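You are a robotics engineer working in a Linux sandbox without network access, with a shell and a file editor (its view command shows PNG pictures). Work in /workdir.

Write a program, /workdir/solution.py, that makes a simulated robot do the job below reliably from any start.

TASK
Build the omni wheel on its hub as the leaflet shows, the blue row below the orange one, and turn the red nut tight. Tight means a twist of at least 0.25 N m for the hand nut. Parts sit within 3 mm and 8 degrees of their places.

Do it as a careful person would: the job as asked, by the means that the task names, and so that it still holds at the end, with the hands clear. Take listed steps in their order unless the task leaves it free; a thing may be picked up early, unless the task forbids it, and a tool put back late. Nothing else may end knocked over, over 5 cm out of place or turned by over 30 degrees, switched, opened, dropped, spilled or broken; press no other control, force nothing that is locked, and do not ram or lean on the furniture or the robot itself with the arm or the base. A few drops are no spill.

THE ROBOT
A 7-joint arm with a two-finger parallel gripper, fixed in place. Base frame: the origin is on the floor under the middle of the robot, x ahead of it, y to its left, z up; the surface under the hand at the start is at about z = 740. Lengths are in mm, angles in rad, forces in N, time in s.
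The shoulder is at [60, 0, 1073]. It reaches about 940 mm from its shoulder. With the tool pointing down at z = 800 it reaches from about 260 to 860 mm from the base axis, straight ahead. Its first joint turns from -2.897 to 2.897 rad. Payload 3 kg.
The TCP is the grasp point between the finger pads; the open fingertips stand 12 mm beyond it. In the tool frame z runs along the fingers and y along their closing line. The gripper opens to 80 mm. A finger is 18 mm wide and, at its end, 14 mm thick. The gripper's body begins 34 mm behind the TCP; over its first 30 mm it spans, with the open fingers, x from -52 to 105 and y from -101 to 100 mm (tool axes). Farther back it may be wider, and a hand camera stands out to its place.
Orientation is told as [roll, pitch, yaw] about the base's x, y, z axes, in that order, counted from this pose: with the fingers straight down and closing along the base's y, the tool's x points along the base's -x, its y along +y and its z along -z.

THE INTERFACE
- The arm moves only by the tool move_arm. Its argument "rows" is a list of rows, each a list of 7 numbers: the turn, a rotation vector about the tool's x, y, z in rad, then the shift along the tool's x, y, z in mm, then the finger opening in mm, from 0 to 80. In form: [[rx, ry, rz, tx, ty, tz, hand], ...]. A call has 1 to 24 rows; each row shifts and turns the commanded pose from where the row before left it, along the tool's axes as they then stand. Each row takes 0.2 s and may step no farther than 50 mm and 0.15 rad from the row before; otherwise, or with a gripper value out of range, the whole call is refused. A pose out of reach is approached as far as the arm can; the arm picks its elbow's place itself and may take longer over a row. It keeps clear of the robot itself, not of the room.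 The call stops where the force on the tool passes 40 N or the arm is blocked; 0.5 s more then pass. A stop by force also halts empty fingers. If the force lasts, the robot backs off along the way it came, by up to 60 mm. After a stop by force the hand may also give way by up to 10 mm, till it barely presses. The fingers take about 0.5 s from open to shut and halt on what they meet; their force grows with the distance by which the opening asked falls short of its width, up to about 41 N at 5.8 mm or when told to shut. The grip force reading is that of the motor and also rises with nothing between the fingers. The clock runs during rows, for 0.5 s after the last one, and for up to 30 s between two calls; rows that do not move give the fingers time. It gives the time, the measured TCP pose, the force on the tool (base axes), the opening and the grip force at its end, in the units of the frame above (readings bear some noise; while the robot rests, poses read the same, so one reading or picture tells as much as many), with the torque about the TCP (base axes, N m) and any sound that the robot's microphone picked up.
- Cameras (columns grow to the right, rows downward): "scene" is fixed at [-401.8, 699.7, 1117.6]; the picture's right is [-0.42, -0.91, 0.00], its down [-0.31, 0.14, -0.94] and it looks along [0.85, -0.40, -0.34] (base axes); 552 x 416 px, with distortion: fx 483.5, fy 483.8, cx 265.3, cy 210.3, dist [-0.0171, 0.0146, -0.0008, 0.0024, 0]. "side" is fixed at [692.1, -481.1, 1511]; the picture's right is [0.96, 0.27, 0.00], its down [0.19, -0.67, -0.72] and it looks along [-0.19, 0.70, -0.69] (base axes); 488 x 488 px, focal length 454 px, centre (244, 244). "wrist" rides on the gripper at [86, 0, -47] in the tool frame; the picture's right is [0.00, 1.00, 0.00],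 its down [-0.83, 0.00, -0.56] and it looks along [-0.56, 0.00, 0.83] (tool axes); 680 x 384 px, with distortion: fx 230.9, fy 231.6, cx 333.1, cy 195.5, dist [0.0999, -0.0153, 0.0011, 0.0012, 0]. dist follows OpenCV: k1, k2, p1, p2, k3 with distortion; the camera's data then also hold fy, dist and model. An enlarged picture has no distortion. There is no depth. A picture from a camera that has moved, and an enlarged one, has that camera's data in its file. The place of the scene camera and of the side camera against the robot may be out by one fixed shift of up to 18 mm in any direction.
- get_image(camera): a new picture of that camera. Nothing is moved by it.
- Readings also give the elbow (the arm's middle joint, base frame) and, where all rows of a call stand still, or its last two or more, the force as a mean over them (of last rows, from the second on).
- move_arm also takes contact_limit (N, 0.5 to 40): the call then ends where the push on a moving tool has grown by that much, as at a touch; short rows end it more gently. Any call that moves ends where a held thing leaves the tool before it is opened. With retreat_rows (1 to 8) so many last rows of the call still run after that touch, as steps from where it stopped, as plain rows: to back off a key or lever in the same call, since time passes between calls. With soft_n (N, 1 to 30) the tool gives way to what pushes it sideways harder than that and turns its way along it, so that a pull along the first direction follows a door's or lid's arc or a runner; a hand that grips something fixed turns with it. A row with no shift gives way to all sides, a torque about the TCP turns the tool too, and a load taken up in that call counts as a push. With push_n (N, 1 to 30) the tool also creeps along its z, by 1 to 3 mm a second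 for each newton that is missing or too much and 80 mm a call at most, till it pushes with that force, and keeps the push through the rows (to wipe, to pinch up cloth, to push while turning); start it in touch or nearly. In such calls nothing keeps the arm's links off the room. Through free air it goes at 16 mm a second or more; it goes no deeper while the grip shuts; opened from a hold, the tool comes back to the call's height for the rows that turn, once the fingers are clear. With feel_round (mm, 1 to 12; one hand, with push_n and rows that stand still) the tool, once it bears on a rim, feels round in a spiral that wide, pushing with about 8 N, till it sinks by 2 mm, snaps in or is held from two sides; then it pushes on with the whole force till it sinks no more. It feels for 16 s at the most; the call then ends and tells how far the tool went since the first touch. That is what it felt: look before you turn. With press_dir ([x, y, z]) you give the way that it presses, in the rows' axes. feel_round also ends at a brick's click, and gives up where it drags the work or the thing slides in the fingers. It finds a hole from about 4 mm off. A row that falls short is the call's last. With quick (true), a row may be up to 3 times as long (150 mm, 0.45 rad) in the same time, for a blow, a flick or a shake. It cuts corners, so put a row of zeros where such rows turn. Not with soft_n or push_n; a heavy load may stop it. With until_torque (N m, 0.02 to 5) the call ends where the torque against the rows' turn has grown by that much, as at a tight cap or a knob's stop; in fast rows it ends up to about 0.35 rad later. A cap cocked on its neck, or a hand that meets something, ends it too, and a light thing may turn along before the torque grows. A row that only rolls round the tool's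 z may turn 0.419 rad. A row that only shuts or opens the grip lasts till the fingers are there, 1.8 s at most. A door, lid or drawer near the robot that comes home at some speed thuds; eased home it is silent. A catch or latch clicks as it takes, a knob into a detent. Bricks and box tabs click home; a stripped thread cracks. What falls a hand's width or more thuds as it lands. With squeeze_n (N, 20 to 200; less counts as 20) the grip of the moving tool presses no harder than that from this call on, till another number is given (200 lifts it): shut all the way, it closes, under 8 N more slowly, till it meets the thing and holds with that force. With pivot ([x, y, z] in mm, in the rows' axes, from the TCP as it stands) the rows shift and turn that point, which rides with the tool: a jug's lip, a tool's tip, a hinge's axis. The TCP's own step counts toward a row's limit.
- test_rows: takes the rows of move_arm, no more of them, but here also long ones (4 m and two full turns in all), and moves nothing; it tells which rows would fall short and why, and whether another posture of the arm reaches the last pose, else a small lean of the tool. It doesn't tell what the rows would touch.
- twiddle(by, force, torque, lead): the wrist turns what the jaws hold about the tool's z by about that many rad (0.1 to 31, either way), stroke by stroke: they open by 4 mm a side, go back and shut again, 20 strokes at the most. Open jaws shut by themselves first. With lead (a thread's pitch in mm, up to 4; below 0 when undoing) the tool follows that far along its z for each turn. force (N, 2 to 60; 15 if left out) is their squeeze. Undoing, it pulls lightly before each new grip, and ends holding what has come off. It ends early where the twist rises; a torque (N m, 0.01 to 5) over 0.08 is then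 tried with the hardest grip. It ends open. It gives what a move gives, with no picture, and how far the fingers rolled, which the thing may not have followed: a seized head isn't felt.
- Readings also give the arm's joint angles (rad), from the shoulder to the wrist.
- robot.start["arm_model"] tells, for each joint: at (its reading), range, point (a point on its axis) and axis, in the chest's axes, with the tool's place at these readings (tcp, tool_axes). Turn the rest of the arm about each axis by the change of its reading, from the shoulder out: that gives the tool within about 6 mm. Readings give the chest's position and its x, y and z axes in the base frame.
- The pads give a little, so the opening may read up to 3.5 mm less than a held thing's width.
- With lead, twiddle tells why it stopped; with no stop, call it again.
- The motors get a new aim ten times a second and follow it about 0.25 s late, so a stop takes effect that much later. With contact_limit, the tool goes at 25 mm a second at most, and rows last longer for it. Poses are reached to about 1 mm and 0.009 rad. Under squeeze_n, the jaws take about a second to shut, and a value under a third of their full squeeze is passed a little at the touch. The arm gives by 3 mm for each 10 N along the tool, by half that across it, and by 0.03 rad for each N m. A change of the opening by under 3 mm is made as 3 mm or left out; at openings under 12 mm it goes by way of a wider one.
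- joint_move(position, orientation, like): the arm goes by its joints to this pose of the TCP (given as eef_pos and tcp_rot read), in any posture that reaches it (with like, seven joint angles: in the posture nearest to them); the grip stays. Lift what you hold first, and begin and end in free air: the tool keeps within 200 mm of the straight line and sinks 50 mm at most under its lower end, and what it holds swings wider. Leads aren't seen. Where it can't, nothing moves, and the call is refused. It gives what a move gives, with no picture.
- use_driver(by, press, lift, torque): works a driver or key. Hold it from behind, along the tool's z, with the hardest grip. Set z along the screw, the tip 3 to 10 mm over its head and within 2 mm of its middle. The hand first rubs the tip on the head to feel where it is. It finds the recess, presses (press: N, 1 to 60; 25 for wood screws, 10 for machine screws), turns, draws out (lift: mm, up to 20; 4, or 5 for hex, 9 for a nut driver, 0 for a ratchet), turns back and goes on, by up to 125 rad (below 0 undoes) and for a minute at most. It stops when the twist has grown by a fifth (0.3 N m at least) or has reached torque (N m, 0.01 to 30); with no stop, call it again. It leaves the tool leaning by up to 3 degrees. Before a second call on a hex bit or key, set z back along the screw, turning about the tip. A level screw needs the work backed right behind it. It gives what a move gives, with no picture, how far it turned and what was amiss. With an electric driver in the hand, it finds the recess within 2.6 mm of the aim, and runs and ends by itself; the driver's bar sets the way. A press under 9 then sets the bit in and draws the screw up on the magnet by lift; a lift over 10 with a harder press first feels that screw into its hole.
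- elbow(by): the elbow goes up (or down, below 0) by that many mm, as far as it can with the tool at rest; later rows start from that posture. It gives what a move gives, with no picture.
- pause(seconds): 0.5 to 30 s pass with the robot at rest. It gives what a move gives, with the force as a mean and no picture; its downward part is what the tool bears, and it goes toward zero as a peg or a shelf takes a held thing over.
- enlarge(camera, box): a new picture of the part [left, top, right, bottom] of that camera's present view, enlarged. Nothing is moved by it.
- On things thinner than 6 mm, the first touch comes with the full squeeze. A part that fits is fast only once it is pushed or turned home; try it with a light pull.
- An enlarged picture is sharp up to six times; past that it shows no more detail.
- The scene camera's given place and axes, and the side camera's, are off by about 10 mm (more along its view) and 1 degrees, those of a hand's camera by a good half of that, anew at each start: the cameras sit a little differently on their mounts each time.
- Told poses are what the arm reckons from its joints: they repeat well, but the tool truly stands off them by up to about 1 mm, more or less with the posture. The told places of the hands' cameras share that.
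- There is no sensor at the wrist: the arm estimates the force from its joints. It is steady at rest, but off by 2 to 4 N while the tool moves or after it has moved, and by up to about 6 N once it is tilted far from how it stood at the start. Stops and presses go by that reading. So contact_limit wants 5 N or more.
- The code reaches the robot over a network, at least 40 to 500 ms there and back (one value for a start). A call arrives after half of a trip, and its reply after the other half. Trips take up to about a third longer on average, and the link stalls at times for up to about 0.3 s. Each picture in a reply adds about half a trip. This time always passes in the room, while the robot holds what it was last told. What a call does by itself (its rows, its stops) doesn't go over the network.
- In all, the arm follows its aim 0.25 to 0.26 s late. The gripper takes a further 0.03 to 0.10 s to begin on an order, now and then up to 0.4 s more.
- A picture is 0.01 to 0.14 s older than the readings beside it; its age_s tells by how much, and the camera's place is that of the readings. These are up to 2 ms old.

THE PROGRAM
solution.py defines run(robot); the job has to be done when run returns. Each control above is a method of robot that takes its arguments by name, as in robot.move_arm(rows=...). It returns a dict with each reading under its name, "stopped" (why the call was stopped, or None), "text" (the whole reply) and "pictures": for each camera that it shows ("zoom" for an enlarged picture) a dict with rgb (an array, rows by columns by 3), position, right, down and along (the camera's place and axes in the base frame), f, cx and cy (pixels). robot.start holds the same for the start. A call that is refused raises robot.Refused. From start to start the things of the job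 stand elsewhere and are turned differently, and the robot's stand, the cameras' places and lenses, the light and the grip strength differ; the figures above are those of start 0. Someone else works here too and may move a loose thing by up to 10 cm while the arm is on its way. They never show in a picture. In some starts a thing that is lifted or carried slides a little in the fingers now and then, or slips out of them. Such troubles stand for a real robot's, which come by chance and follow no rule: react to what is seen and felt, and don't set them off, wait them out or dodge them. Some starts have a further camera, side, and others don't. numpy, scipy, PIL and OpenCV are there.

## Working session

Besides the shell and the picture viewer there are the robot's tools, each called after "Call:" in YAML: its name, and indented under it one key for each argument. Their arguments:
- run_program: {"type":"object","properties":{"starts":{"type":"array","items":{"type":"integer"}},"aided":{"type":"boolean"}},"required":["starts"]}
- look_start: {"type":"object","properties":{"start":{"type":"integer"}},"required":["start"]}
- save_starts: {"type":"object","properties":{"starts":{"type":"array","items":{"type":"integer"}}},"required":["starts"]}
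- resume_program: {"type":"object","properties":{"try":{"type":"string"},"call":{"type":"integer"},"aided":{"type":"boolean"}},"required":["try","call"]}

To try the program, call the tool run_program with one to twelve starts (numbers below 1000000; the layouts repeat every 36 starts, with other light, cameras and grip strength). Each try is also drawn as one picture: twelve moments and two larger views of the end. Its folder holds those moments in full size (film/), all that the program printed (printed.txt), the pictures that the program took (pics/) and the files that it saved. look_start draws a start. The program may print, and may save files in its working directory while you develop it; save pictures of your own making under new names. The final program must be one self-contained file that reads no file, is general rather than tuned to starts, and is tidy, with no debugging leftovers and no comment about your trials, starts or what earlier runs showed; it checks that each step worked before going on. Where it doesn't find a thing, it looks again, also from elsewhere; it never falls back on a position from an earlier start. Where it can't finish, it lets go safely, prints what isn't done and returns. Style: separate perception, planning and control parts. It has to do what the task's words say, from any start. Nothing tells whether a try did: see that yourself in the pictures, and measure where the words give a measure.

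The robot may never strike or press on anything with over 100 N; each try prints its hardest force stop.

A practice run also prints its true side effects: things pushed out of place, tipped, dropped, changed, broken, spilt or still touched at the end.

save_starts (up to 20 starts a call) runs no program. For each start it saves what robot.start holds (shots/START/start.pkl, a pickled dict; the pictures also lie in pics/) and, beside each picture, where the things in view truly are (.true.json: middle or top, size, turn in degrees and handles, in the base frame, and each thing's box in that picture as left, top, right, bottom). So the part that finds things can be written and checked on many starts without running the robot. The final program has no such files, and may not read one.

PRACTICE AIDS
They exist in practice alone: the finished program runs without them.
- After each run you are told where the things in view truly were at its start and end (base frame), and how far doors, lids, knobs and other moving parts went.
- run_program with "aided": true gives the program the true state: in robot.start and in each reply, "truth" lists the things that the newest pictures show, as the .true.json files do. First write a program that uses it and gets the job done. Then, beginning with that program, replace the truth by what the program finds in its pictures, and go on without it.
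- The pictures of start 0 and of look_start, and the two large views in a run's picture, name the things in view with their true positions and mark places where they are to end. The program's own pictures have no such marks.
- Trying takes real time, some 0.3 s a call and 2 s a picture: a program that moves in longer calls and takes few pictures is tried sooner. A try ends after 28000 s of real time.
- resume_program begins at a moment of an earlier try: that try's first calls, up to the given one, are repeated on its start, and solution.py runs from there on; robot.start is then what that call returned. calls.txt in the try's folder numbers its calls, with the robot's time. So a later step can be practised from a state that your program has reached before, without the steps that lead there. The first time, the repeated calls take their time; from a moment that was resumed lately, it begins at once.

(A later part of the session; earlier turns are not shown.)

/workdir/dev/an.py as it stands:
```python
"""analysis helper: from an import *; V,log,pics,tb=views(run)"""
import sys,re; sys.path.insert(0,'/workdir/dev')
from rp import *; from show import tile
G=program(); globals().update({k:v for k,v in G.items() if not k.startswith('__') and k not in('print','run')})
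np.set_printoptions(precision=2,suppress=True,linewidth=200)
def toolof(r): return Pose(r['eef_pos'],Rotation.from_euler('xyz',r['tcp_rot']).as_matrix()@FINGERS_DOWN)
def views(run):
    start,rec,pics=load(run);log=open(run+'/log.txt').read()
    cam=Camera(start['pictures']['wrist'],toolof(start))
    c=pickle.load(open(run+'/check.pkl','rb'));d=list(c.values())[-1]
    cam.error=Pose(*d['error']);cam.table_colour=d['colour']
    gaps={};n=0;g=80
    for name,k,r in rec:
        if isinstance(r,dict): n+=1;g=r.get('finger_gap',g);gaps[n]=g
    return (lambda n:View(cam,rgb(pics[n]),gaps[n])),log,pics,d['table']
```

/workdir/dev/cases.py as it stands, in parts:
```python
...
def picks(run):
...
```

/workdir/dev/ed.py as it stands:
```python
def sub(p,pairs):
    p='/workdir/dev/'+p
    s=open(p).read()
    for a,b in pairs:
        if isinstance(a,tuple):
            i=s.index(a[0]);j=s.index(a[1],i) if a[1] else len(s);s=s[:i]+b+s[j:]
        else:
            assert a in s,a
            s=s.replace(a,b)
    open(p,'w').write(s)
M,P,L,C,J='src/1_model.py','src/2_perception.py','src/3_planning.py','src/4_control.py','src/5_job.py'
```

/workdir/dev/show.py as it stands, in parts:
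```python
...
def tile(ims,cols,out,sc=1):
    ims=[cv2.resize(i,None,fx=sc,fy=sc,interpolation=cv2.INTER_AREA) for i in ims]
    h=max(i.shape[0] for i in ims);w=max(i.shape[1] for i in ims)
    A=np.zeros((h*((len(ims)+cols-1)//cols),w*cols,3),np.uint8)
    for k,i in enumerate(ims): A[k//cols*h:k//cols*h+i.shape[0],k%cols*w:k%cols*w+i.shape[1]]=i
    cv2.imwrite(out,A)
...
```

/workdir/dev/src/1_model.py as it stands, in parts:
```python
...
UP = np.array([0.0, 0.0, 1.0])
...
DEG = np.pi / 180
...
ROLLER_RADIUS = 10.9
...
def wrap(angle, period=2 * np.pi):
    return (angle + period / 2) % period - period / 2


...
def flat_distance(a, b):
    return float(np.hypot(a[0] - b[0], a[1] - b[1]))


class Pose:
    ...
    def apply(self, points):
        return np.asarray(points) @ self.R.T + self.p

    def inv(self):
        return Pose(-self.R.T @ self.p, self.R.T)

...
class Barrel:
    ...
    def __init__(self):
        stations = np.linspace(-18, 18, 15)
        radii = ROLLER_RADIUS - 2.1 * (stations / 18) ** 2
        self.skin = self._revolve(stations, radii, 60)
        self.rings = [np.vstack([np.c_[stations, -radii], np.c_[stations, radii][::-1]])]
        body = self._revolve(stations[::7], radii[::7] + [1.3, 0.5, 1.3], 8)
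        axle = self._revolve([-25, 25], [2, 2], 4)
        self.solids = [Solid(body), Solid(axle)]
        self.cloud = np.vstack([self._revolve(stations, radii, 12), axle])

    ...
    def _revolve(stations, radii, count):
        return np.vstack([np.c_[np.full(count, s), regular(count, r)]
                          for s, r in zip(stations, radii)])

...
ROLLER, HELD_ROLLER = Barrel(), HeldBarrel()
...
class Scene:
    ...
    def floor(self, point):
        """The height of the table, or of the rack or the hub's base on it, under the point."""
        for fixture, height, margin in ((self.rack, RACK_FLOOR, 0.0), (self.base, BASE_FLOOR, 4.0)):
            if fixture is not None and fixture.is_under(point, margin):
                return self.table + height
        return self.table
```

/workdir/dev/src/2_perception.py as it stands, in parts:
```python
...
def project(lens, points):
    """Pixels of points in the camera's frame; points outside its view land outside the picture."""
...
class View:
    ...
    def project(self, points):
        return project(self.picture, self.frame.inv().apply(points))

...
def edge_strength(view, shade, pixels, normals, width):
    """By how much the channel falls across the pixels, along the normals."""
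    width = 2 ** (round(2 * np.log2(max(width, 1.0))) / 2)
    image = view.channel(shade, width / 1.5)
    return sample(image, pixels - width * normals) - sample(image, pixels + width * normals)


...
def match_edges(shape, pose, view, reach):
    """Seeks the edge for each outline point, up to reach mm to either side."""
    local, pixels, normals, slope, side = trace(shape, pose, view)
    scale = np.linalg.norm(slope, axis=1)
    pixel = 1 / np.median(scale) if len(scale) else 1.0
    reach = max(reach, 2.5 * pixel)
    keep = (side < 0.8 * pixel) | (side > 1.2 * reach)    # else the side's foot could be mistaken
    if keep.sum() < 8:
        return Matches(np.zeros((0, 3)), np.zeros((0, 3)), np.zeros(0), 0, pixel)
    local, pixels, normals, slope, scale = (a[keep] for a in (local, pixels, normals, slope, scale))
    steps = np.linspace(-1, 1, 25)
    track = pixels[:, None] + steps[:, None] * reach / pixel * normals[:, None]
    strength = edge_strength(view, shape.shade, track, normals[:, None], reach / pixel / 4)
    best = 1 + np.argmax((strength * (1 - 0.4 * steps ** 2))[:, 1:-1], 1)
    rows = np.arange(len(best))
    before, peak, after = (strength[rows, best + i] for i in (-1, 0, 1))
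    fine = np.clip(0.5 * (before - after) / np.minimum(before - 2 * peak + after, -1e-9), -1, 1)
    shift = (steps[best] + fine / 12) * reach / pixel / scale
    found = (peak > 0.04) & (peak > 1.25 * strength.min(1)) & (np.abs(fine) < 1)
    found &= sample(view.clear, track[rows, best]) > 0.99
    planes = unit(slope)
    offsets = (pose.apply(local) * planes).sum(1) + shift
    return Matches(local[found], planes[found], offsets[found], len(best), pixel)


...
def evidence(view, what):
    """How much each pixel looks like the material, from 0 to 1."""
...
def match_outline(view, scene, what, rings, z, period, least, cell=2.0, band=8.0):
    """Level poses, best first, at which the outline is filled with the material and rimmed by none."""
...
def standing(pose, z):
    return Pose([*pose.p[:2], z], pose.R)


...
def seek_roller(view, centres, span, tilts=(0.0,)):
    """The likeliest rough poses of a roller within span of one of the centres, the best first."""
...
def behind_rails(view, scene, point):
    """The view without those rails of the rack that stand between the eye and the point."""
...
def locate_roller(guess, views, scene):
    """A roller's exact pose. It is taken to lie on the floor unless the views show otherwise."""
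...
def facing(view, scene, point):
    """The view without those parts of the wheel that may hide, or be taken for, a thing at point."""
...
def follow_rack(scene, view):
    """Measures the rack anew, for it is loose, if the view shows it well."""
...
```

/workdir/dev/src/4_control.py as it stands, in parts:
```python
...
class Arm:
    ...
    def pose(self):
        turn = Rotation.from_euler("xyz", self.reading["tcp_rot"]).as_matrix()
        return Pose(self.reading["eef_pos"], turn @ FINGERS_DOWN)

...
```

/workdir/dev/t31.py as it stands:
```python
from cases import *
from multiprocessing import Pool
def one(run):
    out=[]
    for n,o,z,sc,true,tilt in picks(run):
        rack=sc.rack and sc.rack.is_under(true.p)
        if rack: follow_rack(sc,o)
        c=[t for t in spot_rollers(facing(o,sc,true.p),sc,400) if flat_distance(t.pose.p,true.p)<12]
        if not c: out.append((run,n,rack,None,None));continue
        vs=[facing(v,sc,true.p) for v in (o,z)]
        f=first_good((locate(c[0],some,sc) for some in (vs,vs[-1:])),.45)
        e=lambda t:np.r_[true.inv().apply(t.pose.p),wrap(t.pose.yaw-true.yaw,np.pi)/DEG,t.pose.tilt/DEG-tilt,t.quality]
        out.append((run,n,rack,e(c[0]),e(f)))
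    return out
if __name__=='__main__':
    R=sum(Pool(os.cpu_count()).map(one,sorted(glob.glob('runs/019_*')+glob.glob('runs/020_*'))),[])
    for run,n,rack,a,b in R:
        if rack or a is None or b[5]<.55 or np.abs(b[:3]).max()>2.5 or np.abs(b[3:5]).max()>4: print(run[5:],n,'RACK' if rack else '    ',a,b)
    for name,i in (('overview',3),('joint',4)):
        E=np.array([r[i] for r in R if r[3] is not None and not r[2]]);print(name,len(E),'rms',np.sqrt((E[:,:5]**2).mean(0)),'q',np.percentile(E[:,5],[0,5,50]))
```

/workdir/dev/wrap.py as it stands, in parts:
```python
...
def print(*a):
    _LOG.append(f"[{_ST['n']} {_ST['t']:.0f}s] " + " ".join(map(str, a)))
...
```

```bash
cd /workdir && cat > dev/e34.py <<'EOF'
from ed import *
sub(M,[('''        stations = np.linspace(-18, 18, 15)
        radii = ROLLER_RADIUS - 2.1 * (stations / 18) ** 2
        self.skin = self._revolve(stations, radii, 60)
''','''        stations = np.linspace(-17.9, 17.9, 15)
        radii = ROLLER_RADIUS - 2.15 * (stations / 18) ** 2
        self.skin = self._revolve([-18.9, *stations, 18.9], [7.2, *radii, 7.2], 60)
''')])
sub(P,[('''    steps = np.linspace(-1, 1, 25)
    track = pixels[:, None] + steps[:, None] * reach / pixel * normals[:, None]
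    strength = edge_strength(view, shape.shade, track, normals[:, None], reach / pixel / 4)
''','''    glossy = shape is ROLLER and pixel < 0.25   # from close by, its rim may outshine what is behind
    width = min(reach / pixel / 4, 2.8 if glossy else np.inf)
    count = round(3 * reach / pixel / width)
    steps = np.linspace(-1, 1, 2 * count + 1)
    track = pixels[:, None] + steps[:, None] * reach / pixel * normals[:, None]
    strength = edge_strength(view, shape.shade, track, normals[:, None], width)
    strength = np.maximum(strength, -0.7 * strength) if glossy else strength
'''),('(steps[best] + fine / 12)','(steps[best] + fine / count)')])
EOF
python dev/e34.py; time python dev/t31.py
```

```text
019_start0 88 RACK None None
019_start11 63      [ -0.91  -0.25  -1.1    1.55 -20.87   0.94] [ 0.39 -0.16  0.66 -0.33 -6.97  0.88]
019_start11 524 RACK [ 0.05 -0.51 -0.11 -0.13 -2.9   0.82] [-0.46 -0.31 -0.34 -0.83 -0.15  0.8 ]
019_start25 75      None None
019_start25 78      None None
019_start25 413 RACK [-0.53  0.08 -0.1   2.01 -2.86  0.69] [-0.31  0.21 -0.26  0.76 -1.23  0.52]
019_start25 562 RACK [-0.38 -0.2  -0.1   2.02 -2.91  0.68] [-0.37  0.23 -0.38  0.85 -1.32  0.63]
019_start27 463      [ 0.5  -1.57 -0.14  1.52  0.02  1.  ] [ 0.71 -0.62  0.11  1.11  0.09  0.54]
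020_start10 430 RACK [ 0.4  -1.17 -0.1   0.09  0.08  0.76] [ 0.02 -0.88  0.06 -0.05  0.04  0.76]
020_start10 439 RACK [ 0.17 -0.22 -0.11 -0.11  0.02  0.74] [-0.14 -0.85 -0.13  0.08  0.14  0.62]
020_start10 448 RACK None None
020_start10 748 RACK [ 0.39 -0.49 -0.1   0.12  0.03  0.73] [-0.06 -0.42  0.15 -0.5   0.74  0.68]
020_start10 757 RACK [ 0.49 -0.69 -0.11  0.33  0.    0.74] [-0.12 -1.29 -0.03  0.18  0.1   0.56]
020_start10 831 RACK [-0.02 -0.06 -0.1   0.53  0.03  0.76] [-0.14 -0.4   0.2   0.43  0.03  0.72]
020_start10 843 RACK [ 0.18 -0.69 -0.11  0.55  0.02  0.74] [-0.24 -0.37  0.26 -0.17  0.38  0.69]
020_start10 965 RACK [ 0.33 -0.63 -0.11 -0.35  0.07  0.76] [-0.11 -0.54  0.05 -0.07  0.35  0.74]
020_start10 974 RACK [ 0.62 -0.57 -0.11  0.06  0.03  0.76] [ 0.12 -0.27  0.12 -0.08  0.32  0.64]
020_start12 437 RACK [-0.39  0.35 -0.1  -0.65  0.06  0.82] [ 0.37  0.12 -0.11 -0.33  0.03  0.63]
020_start13 164      [ 0.74  0.28 -0.12  0.06  0.23  0.97] [ 0.74  0.31 -0.12  0.02  0.23  0.  ]
020_start13 441 RACK [-0.3   0.11 -0.12  0.7   0.    0.82] [ 0.06  0.01 -0.   -0.2   0.25  0.79]
020_start15 469 RACK [-1.39 -2.04 -0.11  2.19 -2.96  0.84] [-1.04 -1.78  0.05  2.08 -1.25  0.81]
020_start25 98      None None
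020_start25 398      [ 0.33 -0.54 -0.14  0.42  0.38  0.98] [ 0.25 -0.55 -0.14  0.34  0.37  0.  ]
020_start25 502 RACK [-0.68 -0.41 -0.1   2.05 -2.87  0.67] [-0.45 -0.06 -0.18  0.74 -0.86  0.63]
020_start28 50      None None
020_start3 50      [-0.31  0.11 -0.13  0.07  0.36  0.93] [-0.28  0.09 -0.13 -0.06  0.36  0.  ]
020_start30 229      [ 1.03  0.83 -0.13 -0.69  0.3   0.97] [ 0.88 -0.01 -0.01 -0.7   0.35  0.53]
020_start8 107      [  1.16   0.73  -0.14   0.43 -89.59   0.96] [  0.65   0.2   -0.28   0.43 -86.71   0.73]
020_start9 333 RACK [ 1.11 -4.21  9.31  2.72  6.71  0.81] [-0.11 -0.65 -0.02 -0.18  0.26  0.69]
overview 212 rms [0.79 0.6  0.34 0.66 6.65] q [0.87 0.91 0.96]
joint 212 rms [0.7  0.57 0.18 0.64 5.99] q [0.   0.67 0.88]
real	1m7.367s
user	2m8.325s
sys	0m0.334s
```

```bash
cd /workdir && cat > dev/t35.py <<'EOF'
from cases import *
ims=[]
for run,ns in (('runs/020_start10',(448,)),('runs/019_start0',(88,)),('runs/020_start25',(98,)),('runs/020_start28',(50,)),('runs/019_start25',(75,))):
    for n,o,z,sc,true,tilt in picks(run):
        if n not in ns: continue
        follow_rack(sc,o);v=facing(o,sc,sc.table*UP)
        ms=[(s,p) for s,p in match_outline(v,sc,'black',ROLLER.rings,sc.table+12,np.pi,.1,cell=3.,band=6.) if flat_distance(p.p,true.p)<25]
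        print(run,n,[(round(s,2),true.inv().apply(p.p)) for s,p in ms])
        for s,p in ms:
            r=standing(p,sc.floor(p.p)+10.9)
            for g in seek_roller(behind_rails(v,sc,p.p),[r.p],14.):
                t=locate_roller(g,[v],sc);print('    ',true.inv().apply(g.p),true.inv().apply(t.pose.p),wrap(t.pose.yaw-true.yaw,np.pi)/DEG,t.quality)
        t=locate_roller(true,[v],sc);print('  from truth',true.inv().apply(t.pose.p),t.quality)
        u=v.project(true.p);s=4;A=np.array([[s,0,200-s*u[0]],[0,s,200-s*u[1]]])
        im=v.picture['rgb'][...,::-1].copy();im[v.clear<1]=im[v.clear<1]//4*3+np.uint8([0,0,40])
        ims+=[cv2.warpAffine(cv2.convertScaleAbs(im,alpha=1.5),A,(400,400)),cv2.warpAffine(cv2.cvtColor(np.uint8(255*evidence(v,'black')),cv2.COLOR_GRAY2BGR),A,(400,400))]
tile(ims,4,'dev/m.png',.8)
EOF
python dev/t35.py
```

```text
runs/020_start10 448 [(0.76, array([-4.79,  4.98, -3.  ])), (0.54, array([ 8.22, -6.72, -3.  ])), (0.4, array([22.29,  2.77, -3.  ])), (0.35, array([-10.76,  21.42,  -3.  ])), (0.35, array([ -8.22, -12.69,  -3.  ])), (0.33, array([-22.46,   8.42,  -3.  ])), (0.31, array([ 9.28, 14.47, -3.  ]))]
     [-2.89  5.63 -0.1 ] [-3.45  5.46 -0.1 ] 17.366965887686778 0.3333333333333333
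     [-5.9   6.64 -0.1 ] [-7.08  8.55 -0.11] 33.116845375950106 0.3484848484848485
     [-6.25  7.58 -0.1 ] [-7.49  8.31 -0.11] 32.55029000868929 0.328125
     [-2.65  6.13 -0.1 ] [-3.41  5.46 -0.11] 17.61954725442308 0.35555555555555557
  from truth [-0.94  0.69 -0.11] 0.6777777777777778
runs/019_start0 88 [(0.73, array([-1.37,  1.68, -3.  ])), (0.64, array([ -2.25, -15.27,  -3.  ]))]
  from truth [-0.19  0.23 -0.12] 0.9
runs/020_start25 98 [(0.61, array([-0.66,  5.95, -7.  ])), (0.54, array([-18.62,   4.7 ,  -7.  ])), (0.49, array([17.29,  7.21, -7.  ]))]
     [-0.66  5.95 -0.1 ] [-0.42  4.9  -0.1 ] 1.8586637544010494 0.6153846153846154
     [27.27  7.91 -0.1 ] [27.34  7.43 -0.1 ] 5.192201253302513 0.4935064935064935
  from truth [-0.17  0.48 -0.1 ] 0.6
runs/020_start28 50 [(0.6, array([-6.6 , -1.43, -7.  ])), (0.52, array([ 8.69,  7.06, -7.  ]))]
  from truth [ 0.71  0.77 -0.11] 0.7532467532467533
runs/019_start25 75 [(0.61, array([-3.65,  0.5 , -7.  ])), (0.46, array([-21.82,   2.24,  -7.  ])), (0.46, array([14.31,  1.76, -7.  ]))]
     [ 0.2   2.78 -0.1 ] [-0.57  2.02 -0.11] 4.632387359480071 0.6301369863013698
     [26.14  4.59 -0.1 ] [25.89  3.78 -0.1 ] 0.966299371767925 0.375
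  from truth [-0.51  1.98 -0.1 ] 0.6575342465753424
```

View /workdir/dev/m.png

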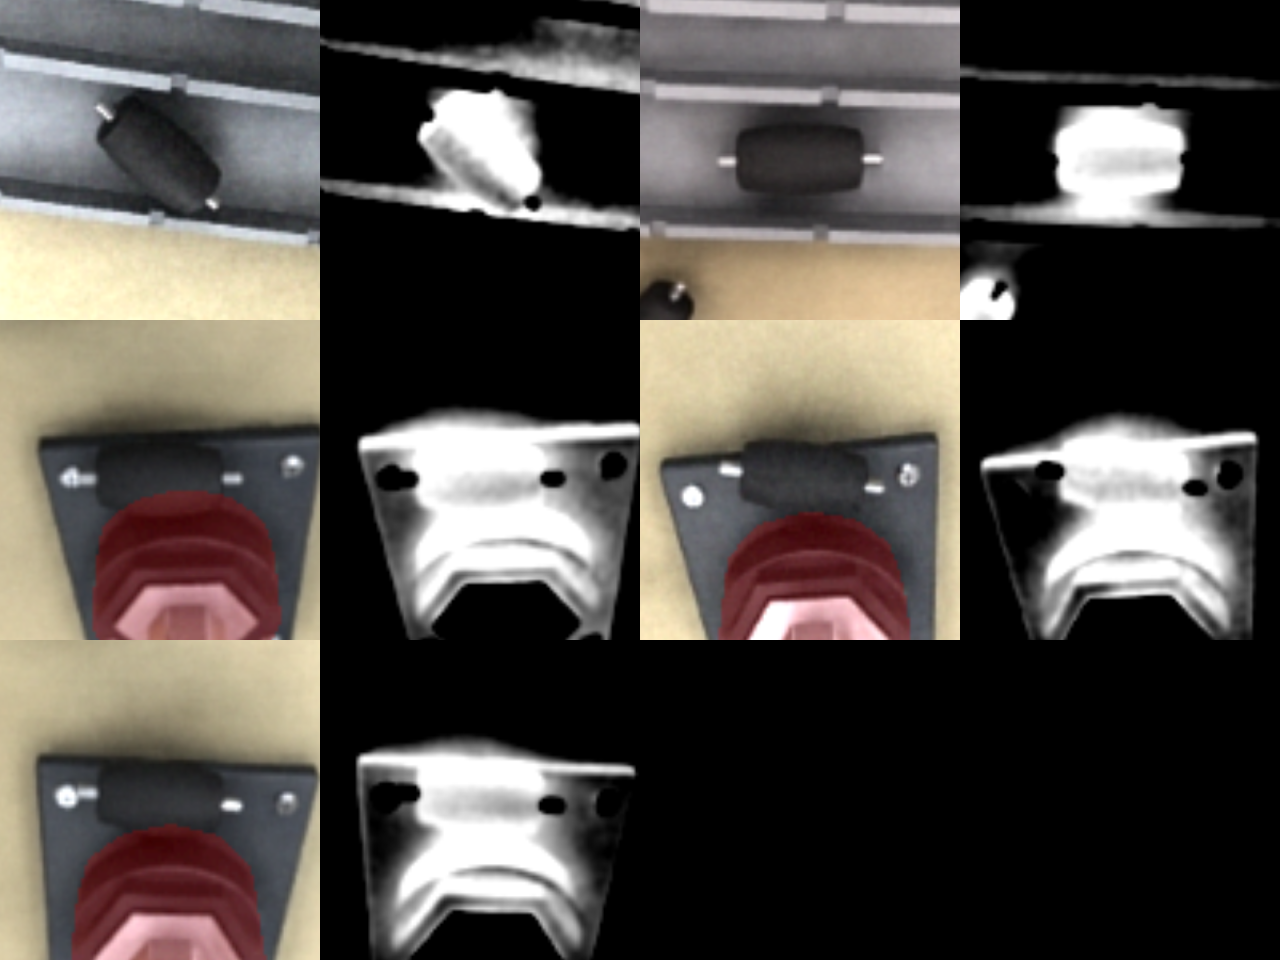

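```bash
cd /workdir && wc -l dev/src/* && cat dev/src/1_model.py
```

```text
   349 dev/src/1_model.py
   707 dev/src/2_perception.py
   442 dev/src/3_planning.py
   138 dev/src/4_control.py
   657 dev/src/5_job.py
  2293 total
"""Builds the omni wheel on its hub in the leaflet's order and turns the nut tight.

Blue carrier, six rollers, blue cover, orange carrier, six rollers, orange cover, red nut.
The file has five parts: the models of the things, perception, planning, control, and the job.
Lengths are in mm, angles in rad, and poses in the base frame unless said otherwise.
"""
import contextlib
import copy
import functools
import heapq
import itertools
from dataclasses import dataclass, field, replace

import cv2
import numpy as np
from scipy.optimize import least_squares
from scipy.spatial import ConvexHull
from scipy.spatial.transform import Rotation

# ======================================================================================
# Models: geometry, and the shapes of the things
# ======================================================================================

UP = np.array([0.0, 0.0, 1.0])
FINGERS_DOWN = np.diag([-1.0, 1.0, -1.0])
SECTOR = np.pi / 3
DEG = np.pi / 180

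TABLE_GUESS = 740.0
PLATE_RADIUS = 74.4
CORE_WIDTH = 58.2                  # across the flats between a plate's spokes
NECK_RADIUS, NECK_WIDTH = 40.5, 13.5
SLOT_RADIUS, SLOT_SINK = 65.0, 2.7  # a seated roller's axis: from the hub, below the carrier's top
ROLLER_RADIUS = 10.9
FLANGE_HEIGHT = 34.0               # over the table
HEX_LENGTH, SHAFT_LENGTH = 40.5, 63.3  # over the flange
ROW_GAP = 1.0                      # between the blue cover and the orange carrier
TIGHT = 0.25                       # the nut's least twist, in N m
LEAFLET_WIDTH, LEAFLET_HEIGHT = 420.0, 270.0

SHOULDER = np.array([60.0, 0.0, 1073.0])
UPPER_ARM, FOREARM, WRIST_BACK, WRIST_OFFSET = 326.6, 392.8, 207.0, 88.0


def rot(axis, angle):
    """The matrix of a turn about "x", "y" or "z"."""
    i, j = {"x": (1, 2), "y": (2, 0), "z": (0, 1)}[axis]
    matrix = np.eye(3)
    matrix[i, i] = matrix[j, j] = np.cos(angle)
    matrix[j, i], matrix[i, j] = np.sin(angle), -np.sin(angle)
    return matrix


def from_rotvec(vector):
    return Rotation.from_rotvec(vector).as_matrix()


def to_rotvec(matrix):
    return Rotation.from_matrix(matrix).as_rotvec()


def unit(vectors):
    return vectors / np.maximum(np.linalg.norm(vectors, axis=-1, keepdims=True), 1e-9)


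def wrap(angle, period=2 * np.pi):
    return (angle + period / 2) % period - period / 2


def both_ways(*values):
    return sorted({sign * value for value in values for sign in (1, -1)}, key=abs)


def flat_distance(a, b):
    return float(np.hypot(a[0] - b[0], a[1] - b[1]))


class Pose:
    """A place p and axes R (as columns)."""

    def __init__(self, p=(0, 0, 0), R=None):
        self.p = np.array(p, float)
        self.R = np.eye(3) if R is None else np.array(R, float)

    @classmethod
    def level(cls, x, y, z, yaw):
        return cls((x, y, z), rot("z", yaw))

    def __matmul__(self, other):
        return Pose(self.apply(other.p), self.R @ other.R)

    def apply(self, points):
        return np.asarray(points) @ self.R.T + self.p

    def inv(self):
        return Pose(-self.R.T @ self.p, self.R.T)

    def raised(self, height):
        return Pose(self.p + height * UP, self.R)

    def along(self, x=0.0, y=0.0, z=0.0):
        return self @ Pose((x, y, z))

    def turned(self, axis, angle):
        return Pose(self.p, self.R @ rot(axis, angle))

    @property
    def yaw(self):
        return float(np.arctan2(self.R[1, 0], self.R[0, 0]))

    @property
    def tilt(self):
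        return float(np.arccos(min(1.0, abs(self.R[2, 2]))))


def regular(count, radius, phase=0.0):
    angles = phase + np.arange(count) * 2 * np.pi / count
    return np.c_[np.cos(angles), np.sin(angles)] * np.reshape(radius, (-1, 1))


def hexagon(across_flats, phase=0.0):
    """A hexagon with a flat that faces the angle phase."""
    return regular(6, across_flats / np.sqrt(3), phase + SECTOR / 2)


def rectangle(half_x, half_y, y=0.0):
    return np.array([[1, -1], [1, 1], [-1, 1], [-1, -1]]) * [half_x, half_y] + [0.0, y]


def at_height(outline, z):
    return np.c_[outline, np.full(len(outline), z)]


def extrude(outline, bottom, top):
    return np.vstack([at_height(outline, bottom), at_height(outline, top)])


def turn_outline(outline, angle):
    return outline @ rot("z", angle)[:2, :2].T


def spoke_from_half(half):
    """Completes a spoke's outline by mirroring it about the spoke's axis, 30 degrees from x."""
    mirrored = turn_outline(np.array(half) * [1, -1], SECTOR)
    return np.vstack([half, mirrored[::-1]])


def finger_boxes(opening):
    """The fingers' tips and roots as pairs of opposite corners, in the tool's frame."""
    boxes = []
    for side in (1, -1):
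        for inner, outer, half, back, front in ((0, 14, 9, -10, 12), (2, 26, 10.5, -34, -10)):
            ys = sorted(side * (opening / 2 + y) for y in (inner, outer))
            boxes.append((np.array([-half, ys[0], back]), np.array([half, ys[1], front])))
    return boxes


class Solid:
    """A convex body, as the planes that bound it."""

    def __init__(self, corners, planes=None):
        self.corners = corners
        if planes is None:
            planes = np.unique(ConvexHull(corners).equations.round(4), axis=0)
        self.planes = planes
        self.low, self.high = corners.min(0), corners.max(0)

    def placed(self, pose):
        normals = self.planes[:, :3] @ pose.R.T
        return Solid(pose.apply(self.corners), np.c_[normals, self.planes[:, 3] - normals @ pose.p])

    def distance(self, points):
        """The least distance of the points from the body, below 0 inside; never too large."""
        return float((points @ self.planes[:, :3].T + self.planes[:, 3]).max(1).min())


class Prism:
    """A thing with a flat top and upright sides, its origin in the middle of its underside.

    rings are the top's outlines, holes running clockwise; shade names the picture channel
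    in which the top is brighter than what lies beside it. rest is the origin's height over what
    the thing lies on, and least_seen the number of outline points that a good fit needs.
    """

    def __init__(self, rings, height, shade, solids, period, wall=None, spacing=4.0):
        self.rings, self.height, self.shade, self.period = rings, height, shade, period
        self.solids = [Solid(corners) for corners in solids]
        self.wall = wall or height
        self.rest, self.least_seen, self.hole_phase = 0.0, 20, 0.0
        self.radius = max(np.linalg.norm(ring, axis=1).max() for ring in rings)
        points, tangents = [], []
        for ring in rings:
            for a, b in zip(ring, np.roll(ring, -1, 0)):
                count = max(1, int(round(np.linalg.norm(b - a) / spacing)))
                points += [a + (b - a) * (i + 0.5) / count for i in range(count)]
                tangents += [unit(b - a)] * count
        self.points = at_height(np.array(points), height)
        self.tangents = at_height(np.array(tangents), 0.0)
        self.outward = np.cross(self.tangents, UP)
        self.cloud = np.vstack([self.points, self.points * [1, 1, 0]])

    def contour(self, eye):
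        """Edge points, tangents, outward normals, and how wide the side below each shows."""
        facing = (unit(eye - self.points) * self.outward).sum(1)
        return self.points, self.tangents, self.outward, self.wall * np.maximum(facing, 0)


class Barrel:
    """A roller, its origin in its middle and its axle along x."""

    shade, period, rest, height, radius = "dark", np.pi, ROLLER_RADIUS, 0.0, 25.0
    least_seen = 60

    def __init__(self):
        stations = np.linspace(-17.9, 17.9, 15)
        radii = ROLLER_RADIUS - 2.15 * (stations / 18) ** 2
        self.skin = self._revolve([-18.9, *stations, 18.9], [7.2, *radii, 7.2], 60)
        self.rings = [np.vstack([np.c_[stations, -radii], np.c_[stations, radii][::-1]])]
        body = self._revolve(stations[::7], radii[::7] + [1.3, 0.5, 1.3], 8)
        axle = self._revolve([-25, 25], [2, 2], 4)
        self.solids = [Solid(body), Solid(axle)]
        self.cloud = np.vstack([self._revolve(stations, radii, 12), axle])

    @staticmethod
    def _revolve(stations, radii, count):
        return np.vstack([np.c_[np.full(count, s), regular(count, r)]
                          for s, r in zip(stations, radii)])

    def contour(self, eye, count=90):
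        """The outline as it is seen from eye; see Prism.contour."""
        sight = unit(-eye)
        right = unit(np.cross(sight, [0.1, 0.99, 0.1] if abs(sight[1]) < 0.8 else UP))
        rays = self.skin - eye
        flat = np.c_[rays @ right, rays @ np.cross(sight, right)] / (rays @ sight)[:, None]
        order = cv2.convexHull((flat * 1000).astype(np.float32), returnPoints=False).ravel()
        order = np.r_[order, order[0]]
        run = np.r_[0, np.cumsum(np.linalg.norm(np.diff(flat[order], axis=0), axis=1))]
        marks = (np.arange(count) + 0.5) * run[-1] / count
        piece = np.searchsorted(run, marks) - 1
        a, b = self.skin[order[piece]], self.skin[order[piece + 1]]
        points = a + (b - a) * ((marks - run[piece]) / np.diff(run)[piece])[:, None]
        outward = unit(np.cross(b - a, points - eye))
        outward *= np.sign((outward * points).sum(1, keepdims=True))
        return points, unit(b - a), outward, np.zeros(count)


class HeldBarrel(Barrel):
    """A roller in the fingers, where the bright end of its pin shows against the barrel."""

    def contour(self, eye, count=90):
        ring = np.c_[np.zeros(24), regular(24, 1.0)]
        pin = 2.0 * ring + [24.7 * np.sign(eye[0]), 0, 0], np.cross(ring, [1, 0, 0]), -ring, np.zeros(24)
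        return tuple(np.concatenate(pair) for pair in zip(super().contour(eye, count), pin))


def plate(colour, slotted):
    """A carrier or cover. Its x axis runs through a gap; hole_phase is where its hole has a flat."""
    side = [(29.1, 9.1), (47.65, 19.95)]
    slot = [(62.65, 19.95), (62.65, 25.9), (67.45, 25.9), (67.45, 19.95)]
    rim = [(71.55, 19.95), (69.97, 25.85), (64.5, 37.1)]
    spoke = spoke_from_half(side + slot * slotted + rim)
    height, hole_phase = (13.6 if slotted else 8.6), (0.0 if colour == "blue" else SECTOR / 2)
    pieces = [hexagon(CORE_WIDTH)] + [turn_outline(spoke_from_half(half), k * SECTOR)
                                      for half in (side, side[1:] + rim) for k in range(6)]
    rings = [np.vstack([turn_outline(spoke, k * SECTOR) for k in range(6)]),
             hexagon(24.5, hole_phase)[::-1]]
    shape = Prism(rings, height, colour, [extrude(p, 0, height) for p in pieces], SECTOR)
    shape.hole_phase = hole_phase
    return shape


ROLLER, HELD_ROLLER = Barrel(), HeldBarrel()
CARRIER = {colour: plate(colour, True) for colour in ("blue", "orange")}
COVER = {colour: plate(colour, False) for colour in ("blue", "orange")}
NUT = Prism([regular(72, 21.28 + 0.62 * np.cos(np.arange(72) * SECTOR)), regular(32, 10.6)[::-1]],
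            16.0, "red", [extrude(regular(12, 22.0), 0, 16)], np.pi / 6)
HUB = Prism([hexagon(44.5)], 0.0, "bright",
            [extrude(hexagon(24.2), 0, HEX_LENGTH + 5), extrude(regular(10, 10.3), 0, SHAFT_LENGTH),
             extrude(regular(12, 33.0), -FLANGE_HEIGHT, 0)], SECTOR, wall=0.1, spacing=2.0)
BASE_FLOOR, RACK_FLOOR = 8.0, 4.0
HUB_BASE = Prism([rectangle(44.5, 59.5)], 6.0, "dark", [extrude(rectangle(45, 60), 0, BASE_FLOOR)],
                 np.pi)
RAIL_PLACES, RAIL_HEIGHT = (-90, -45, -22.5, 22.5, 45, 90), 17.4
RAILS = [rectangle(96, 2, y) for y in RAIL_PLACES]
RACK = Prism(RAILS, RAIL_HEIGHT, "bright", [extrude(rail, 0, RAIL_HEIGHT) for rail in RAILS]
             + [extrude(rectangle(96, 96), 0, RACK_FLOOR)], np.pi, RAIL_HEIGHT - RACK_FLOOR, 8.0)


@dataclass(eq=False)
class Thing:
    """Something that was seen: its shape, its pose and how well the two fit the picture."""
    shape: object
    pose: Pose
    quality: float = 0.0
    view: object = None

    def solids(self):
        return [solid.placed(self.pose) for solid in self.shape.solids]

    def cloud(self):
        return self.pose.apply(self.shape.cloud)

    def become(self, other):
        vars(self).update(vars(other))

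    def is_under(self, point, margin=0.0):
        """Whether the point lies over the box that bounds the thing."""
        outside = np.abs(self.pose.inv().apply(point)) - self.shape.cloud.max(0)
        return bool(outside[:2].max() < margin)

    @property
    def range(self):
        """From how far it was seen."""
        return float(np.linalg.norm(self.pose.p - self.view.eye)) if self.view else 0.0


def roller_seat(carrier, slot):
    """The pose of a roller that lies in one of the carrier's six pairs of slots."""
    return carrier.pose.turned("z", slot * SECTOR) @ Pose(
        (SLOT_RADIUS, 0, carrier.shape.height - SLOT_SINK), rot("z", np.pi / 2))


def best_of(things):
    return max(things, key=lambda thing: thing.quality, default=None)


def solids_of(things):
    return [solid for thing in things if thing is not None for solid in thing.solids()]


@dataclass
class Scene:
    """All that is known of the bench."""
    table: float = TABLE_GUESS
    leaflet: Solid = None
    rack: Thing = None
    base: Thing = None
    hub: Thing = None
    loose: list = field(default_factory=list)
    mounted: list = field(default_factory=list)
    landmarks: list = field(default_factory=list)   # points known to lie on the table
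    taken: list = field(default_factory=list)       # spots where something unseen was felt

    def floor(self, point):
        """The height of the table, or of the rack or the hub's base on it, under the point."""
        for fixture, height, margin in ((self.rack, RACK_FLOOR, 0.0), (self.base, BASE_FLOOR, 4.0)):
            if fixture is not None and fixture.is_under(point, margin):
                return self.table + height
        return self.table
```

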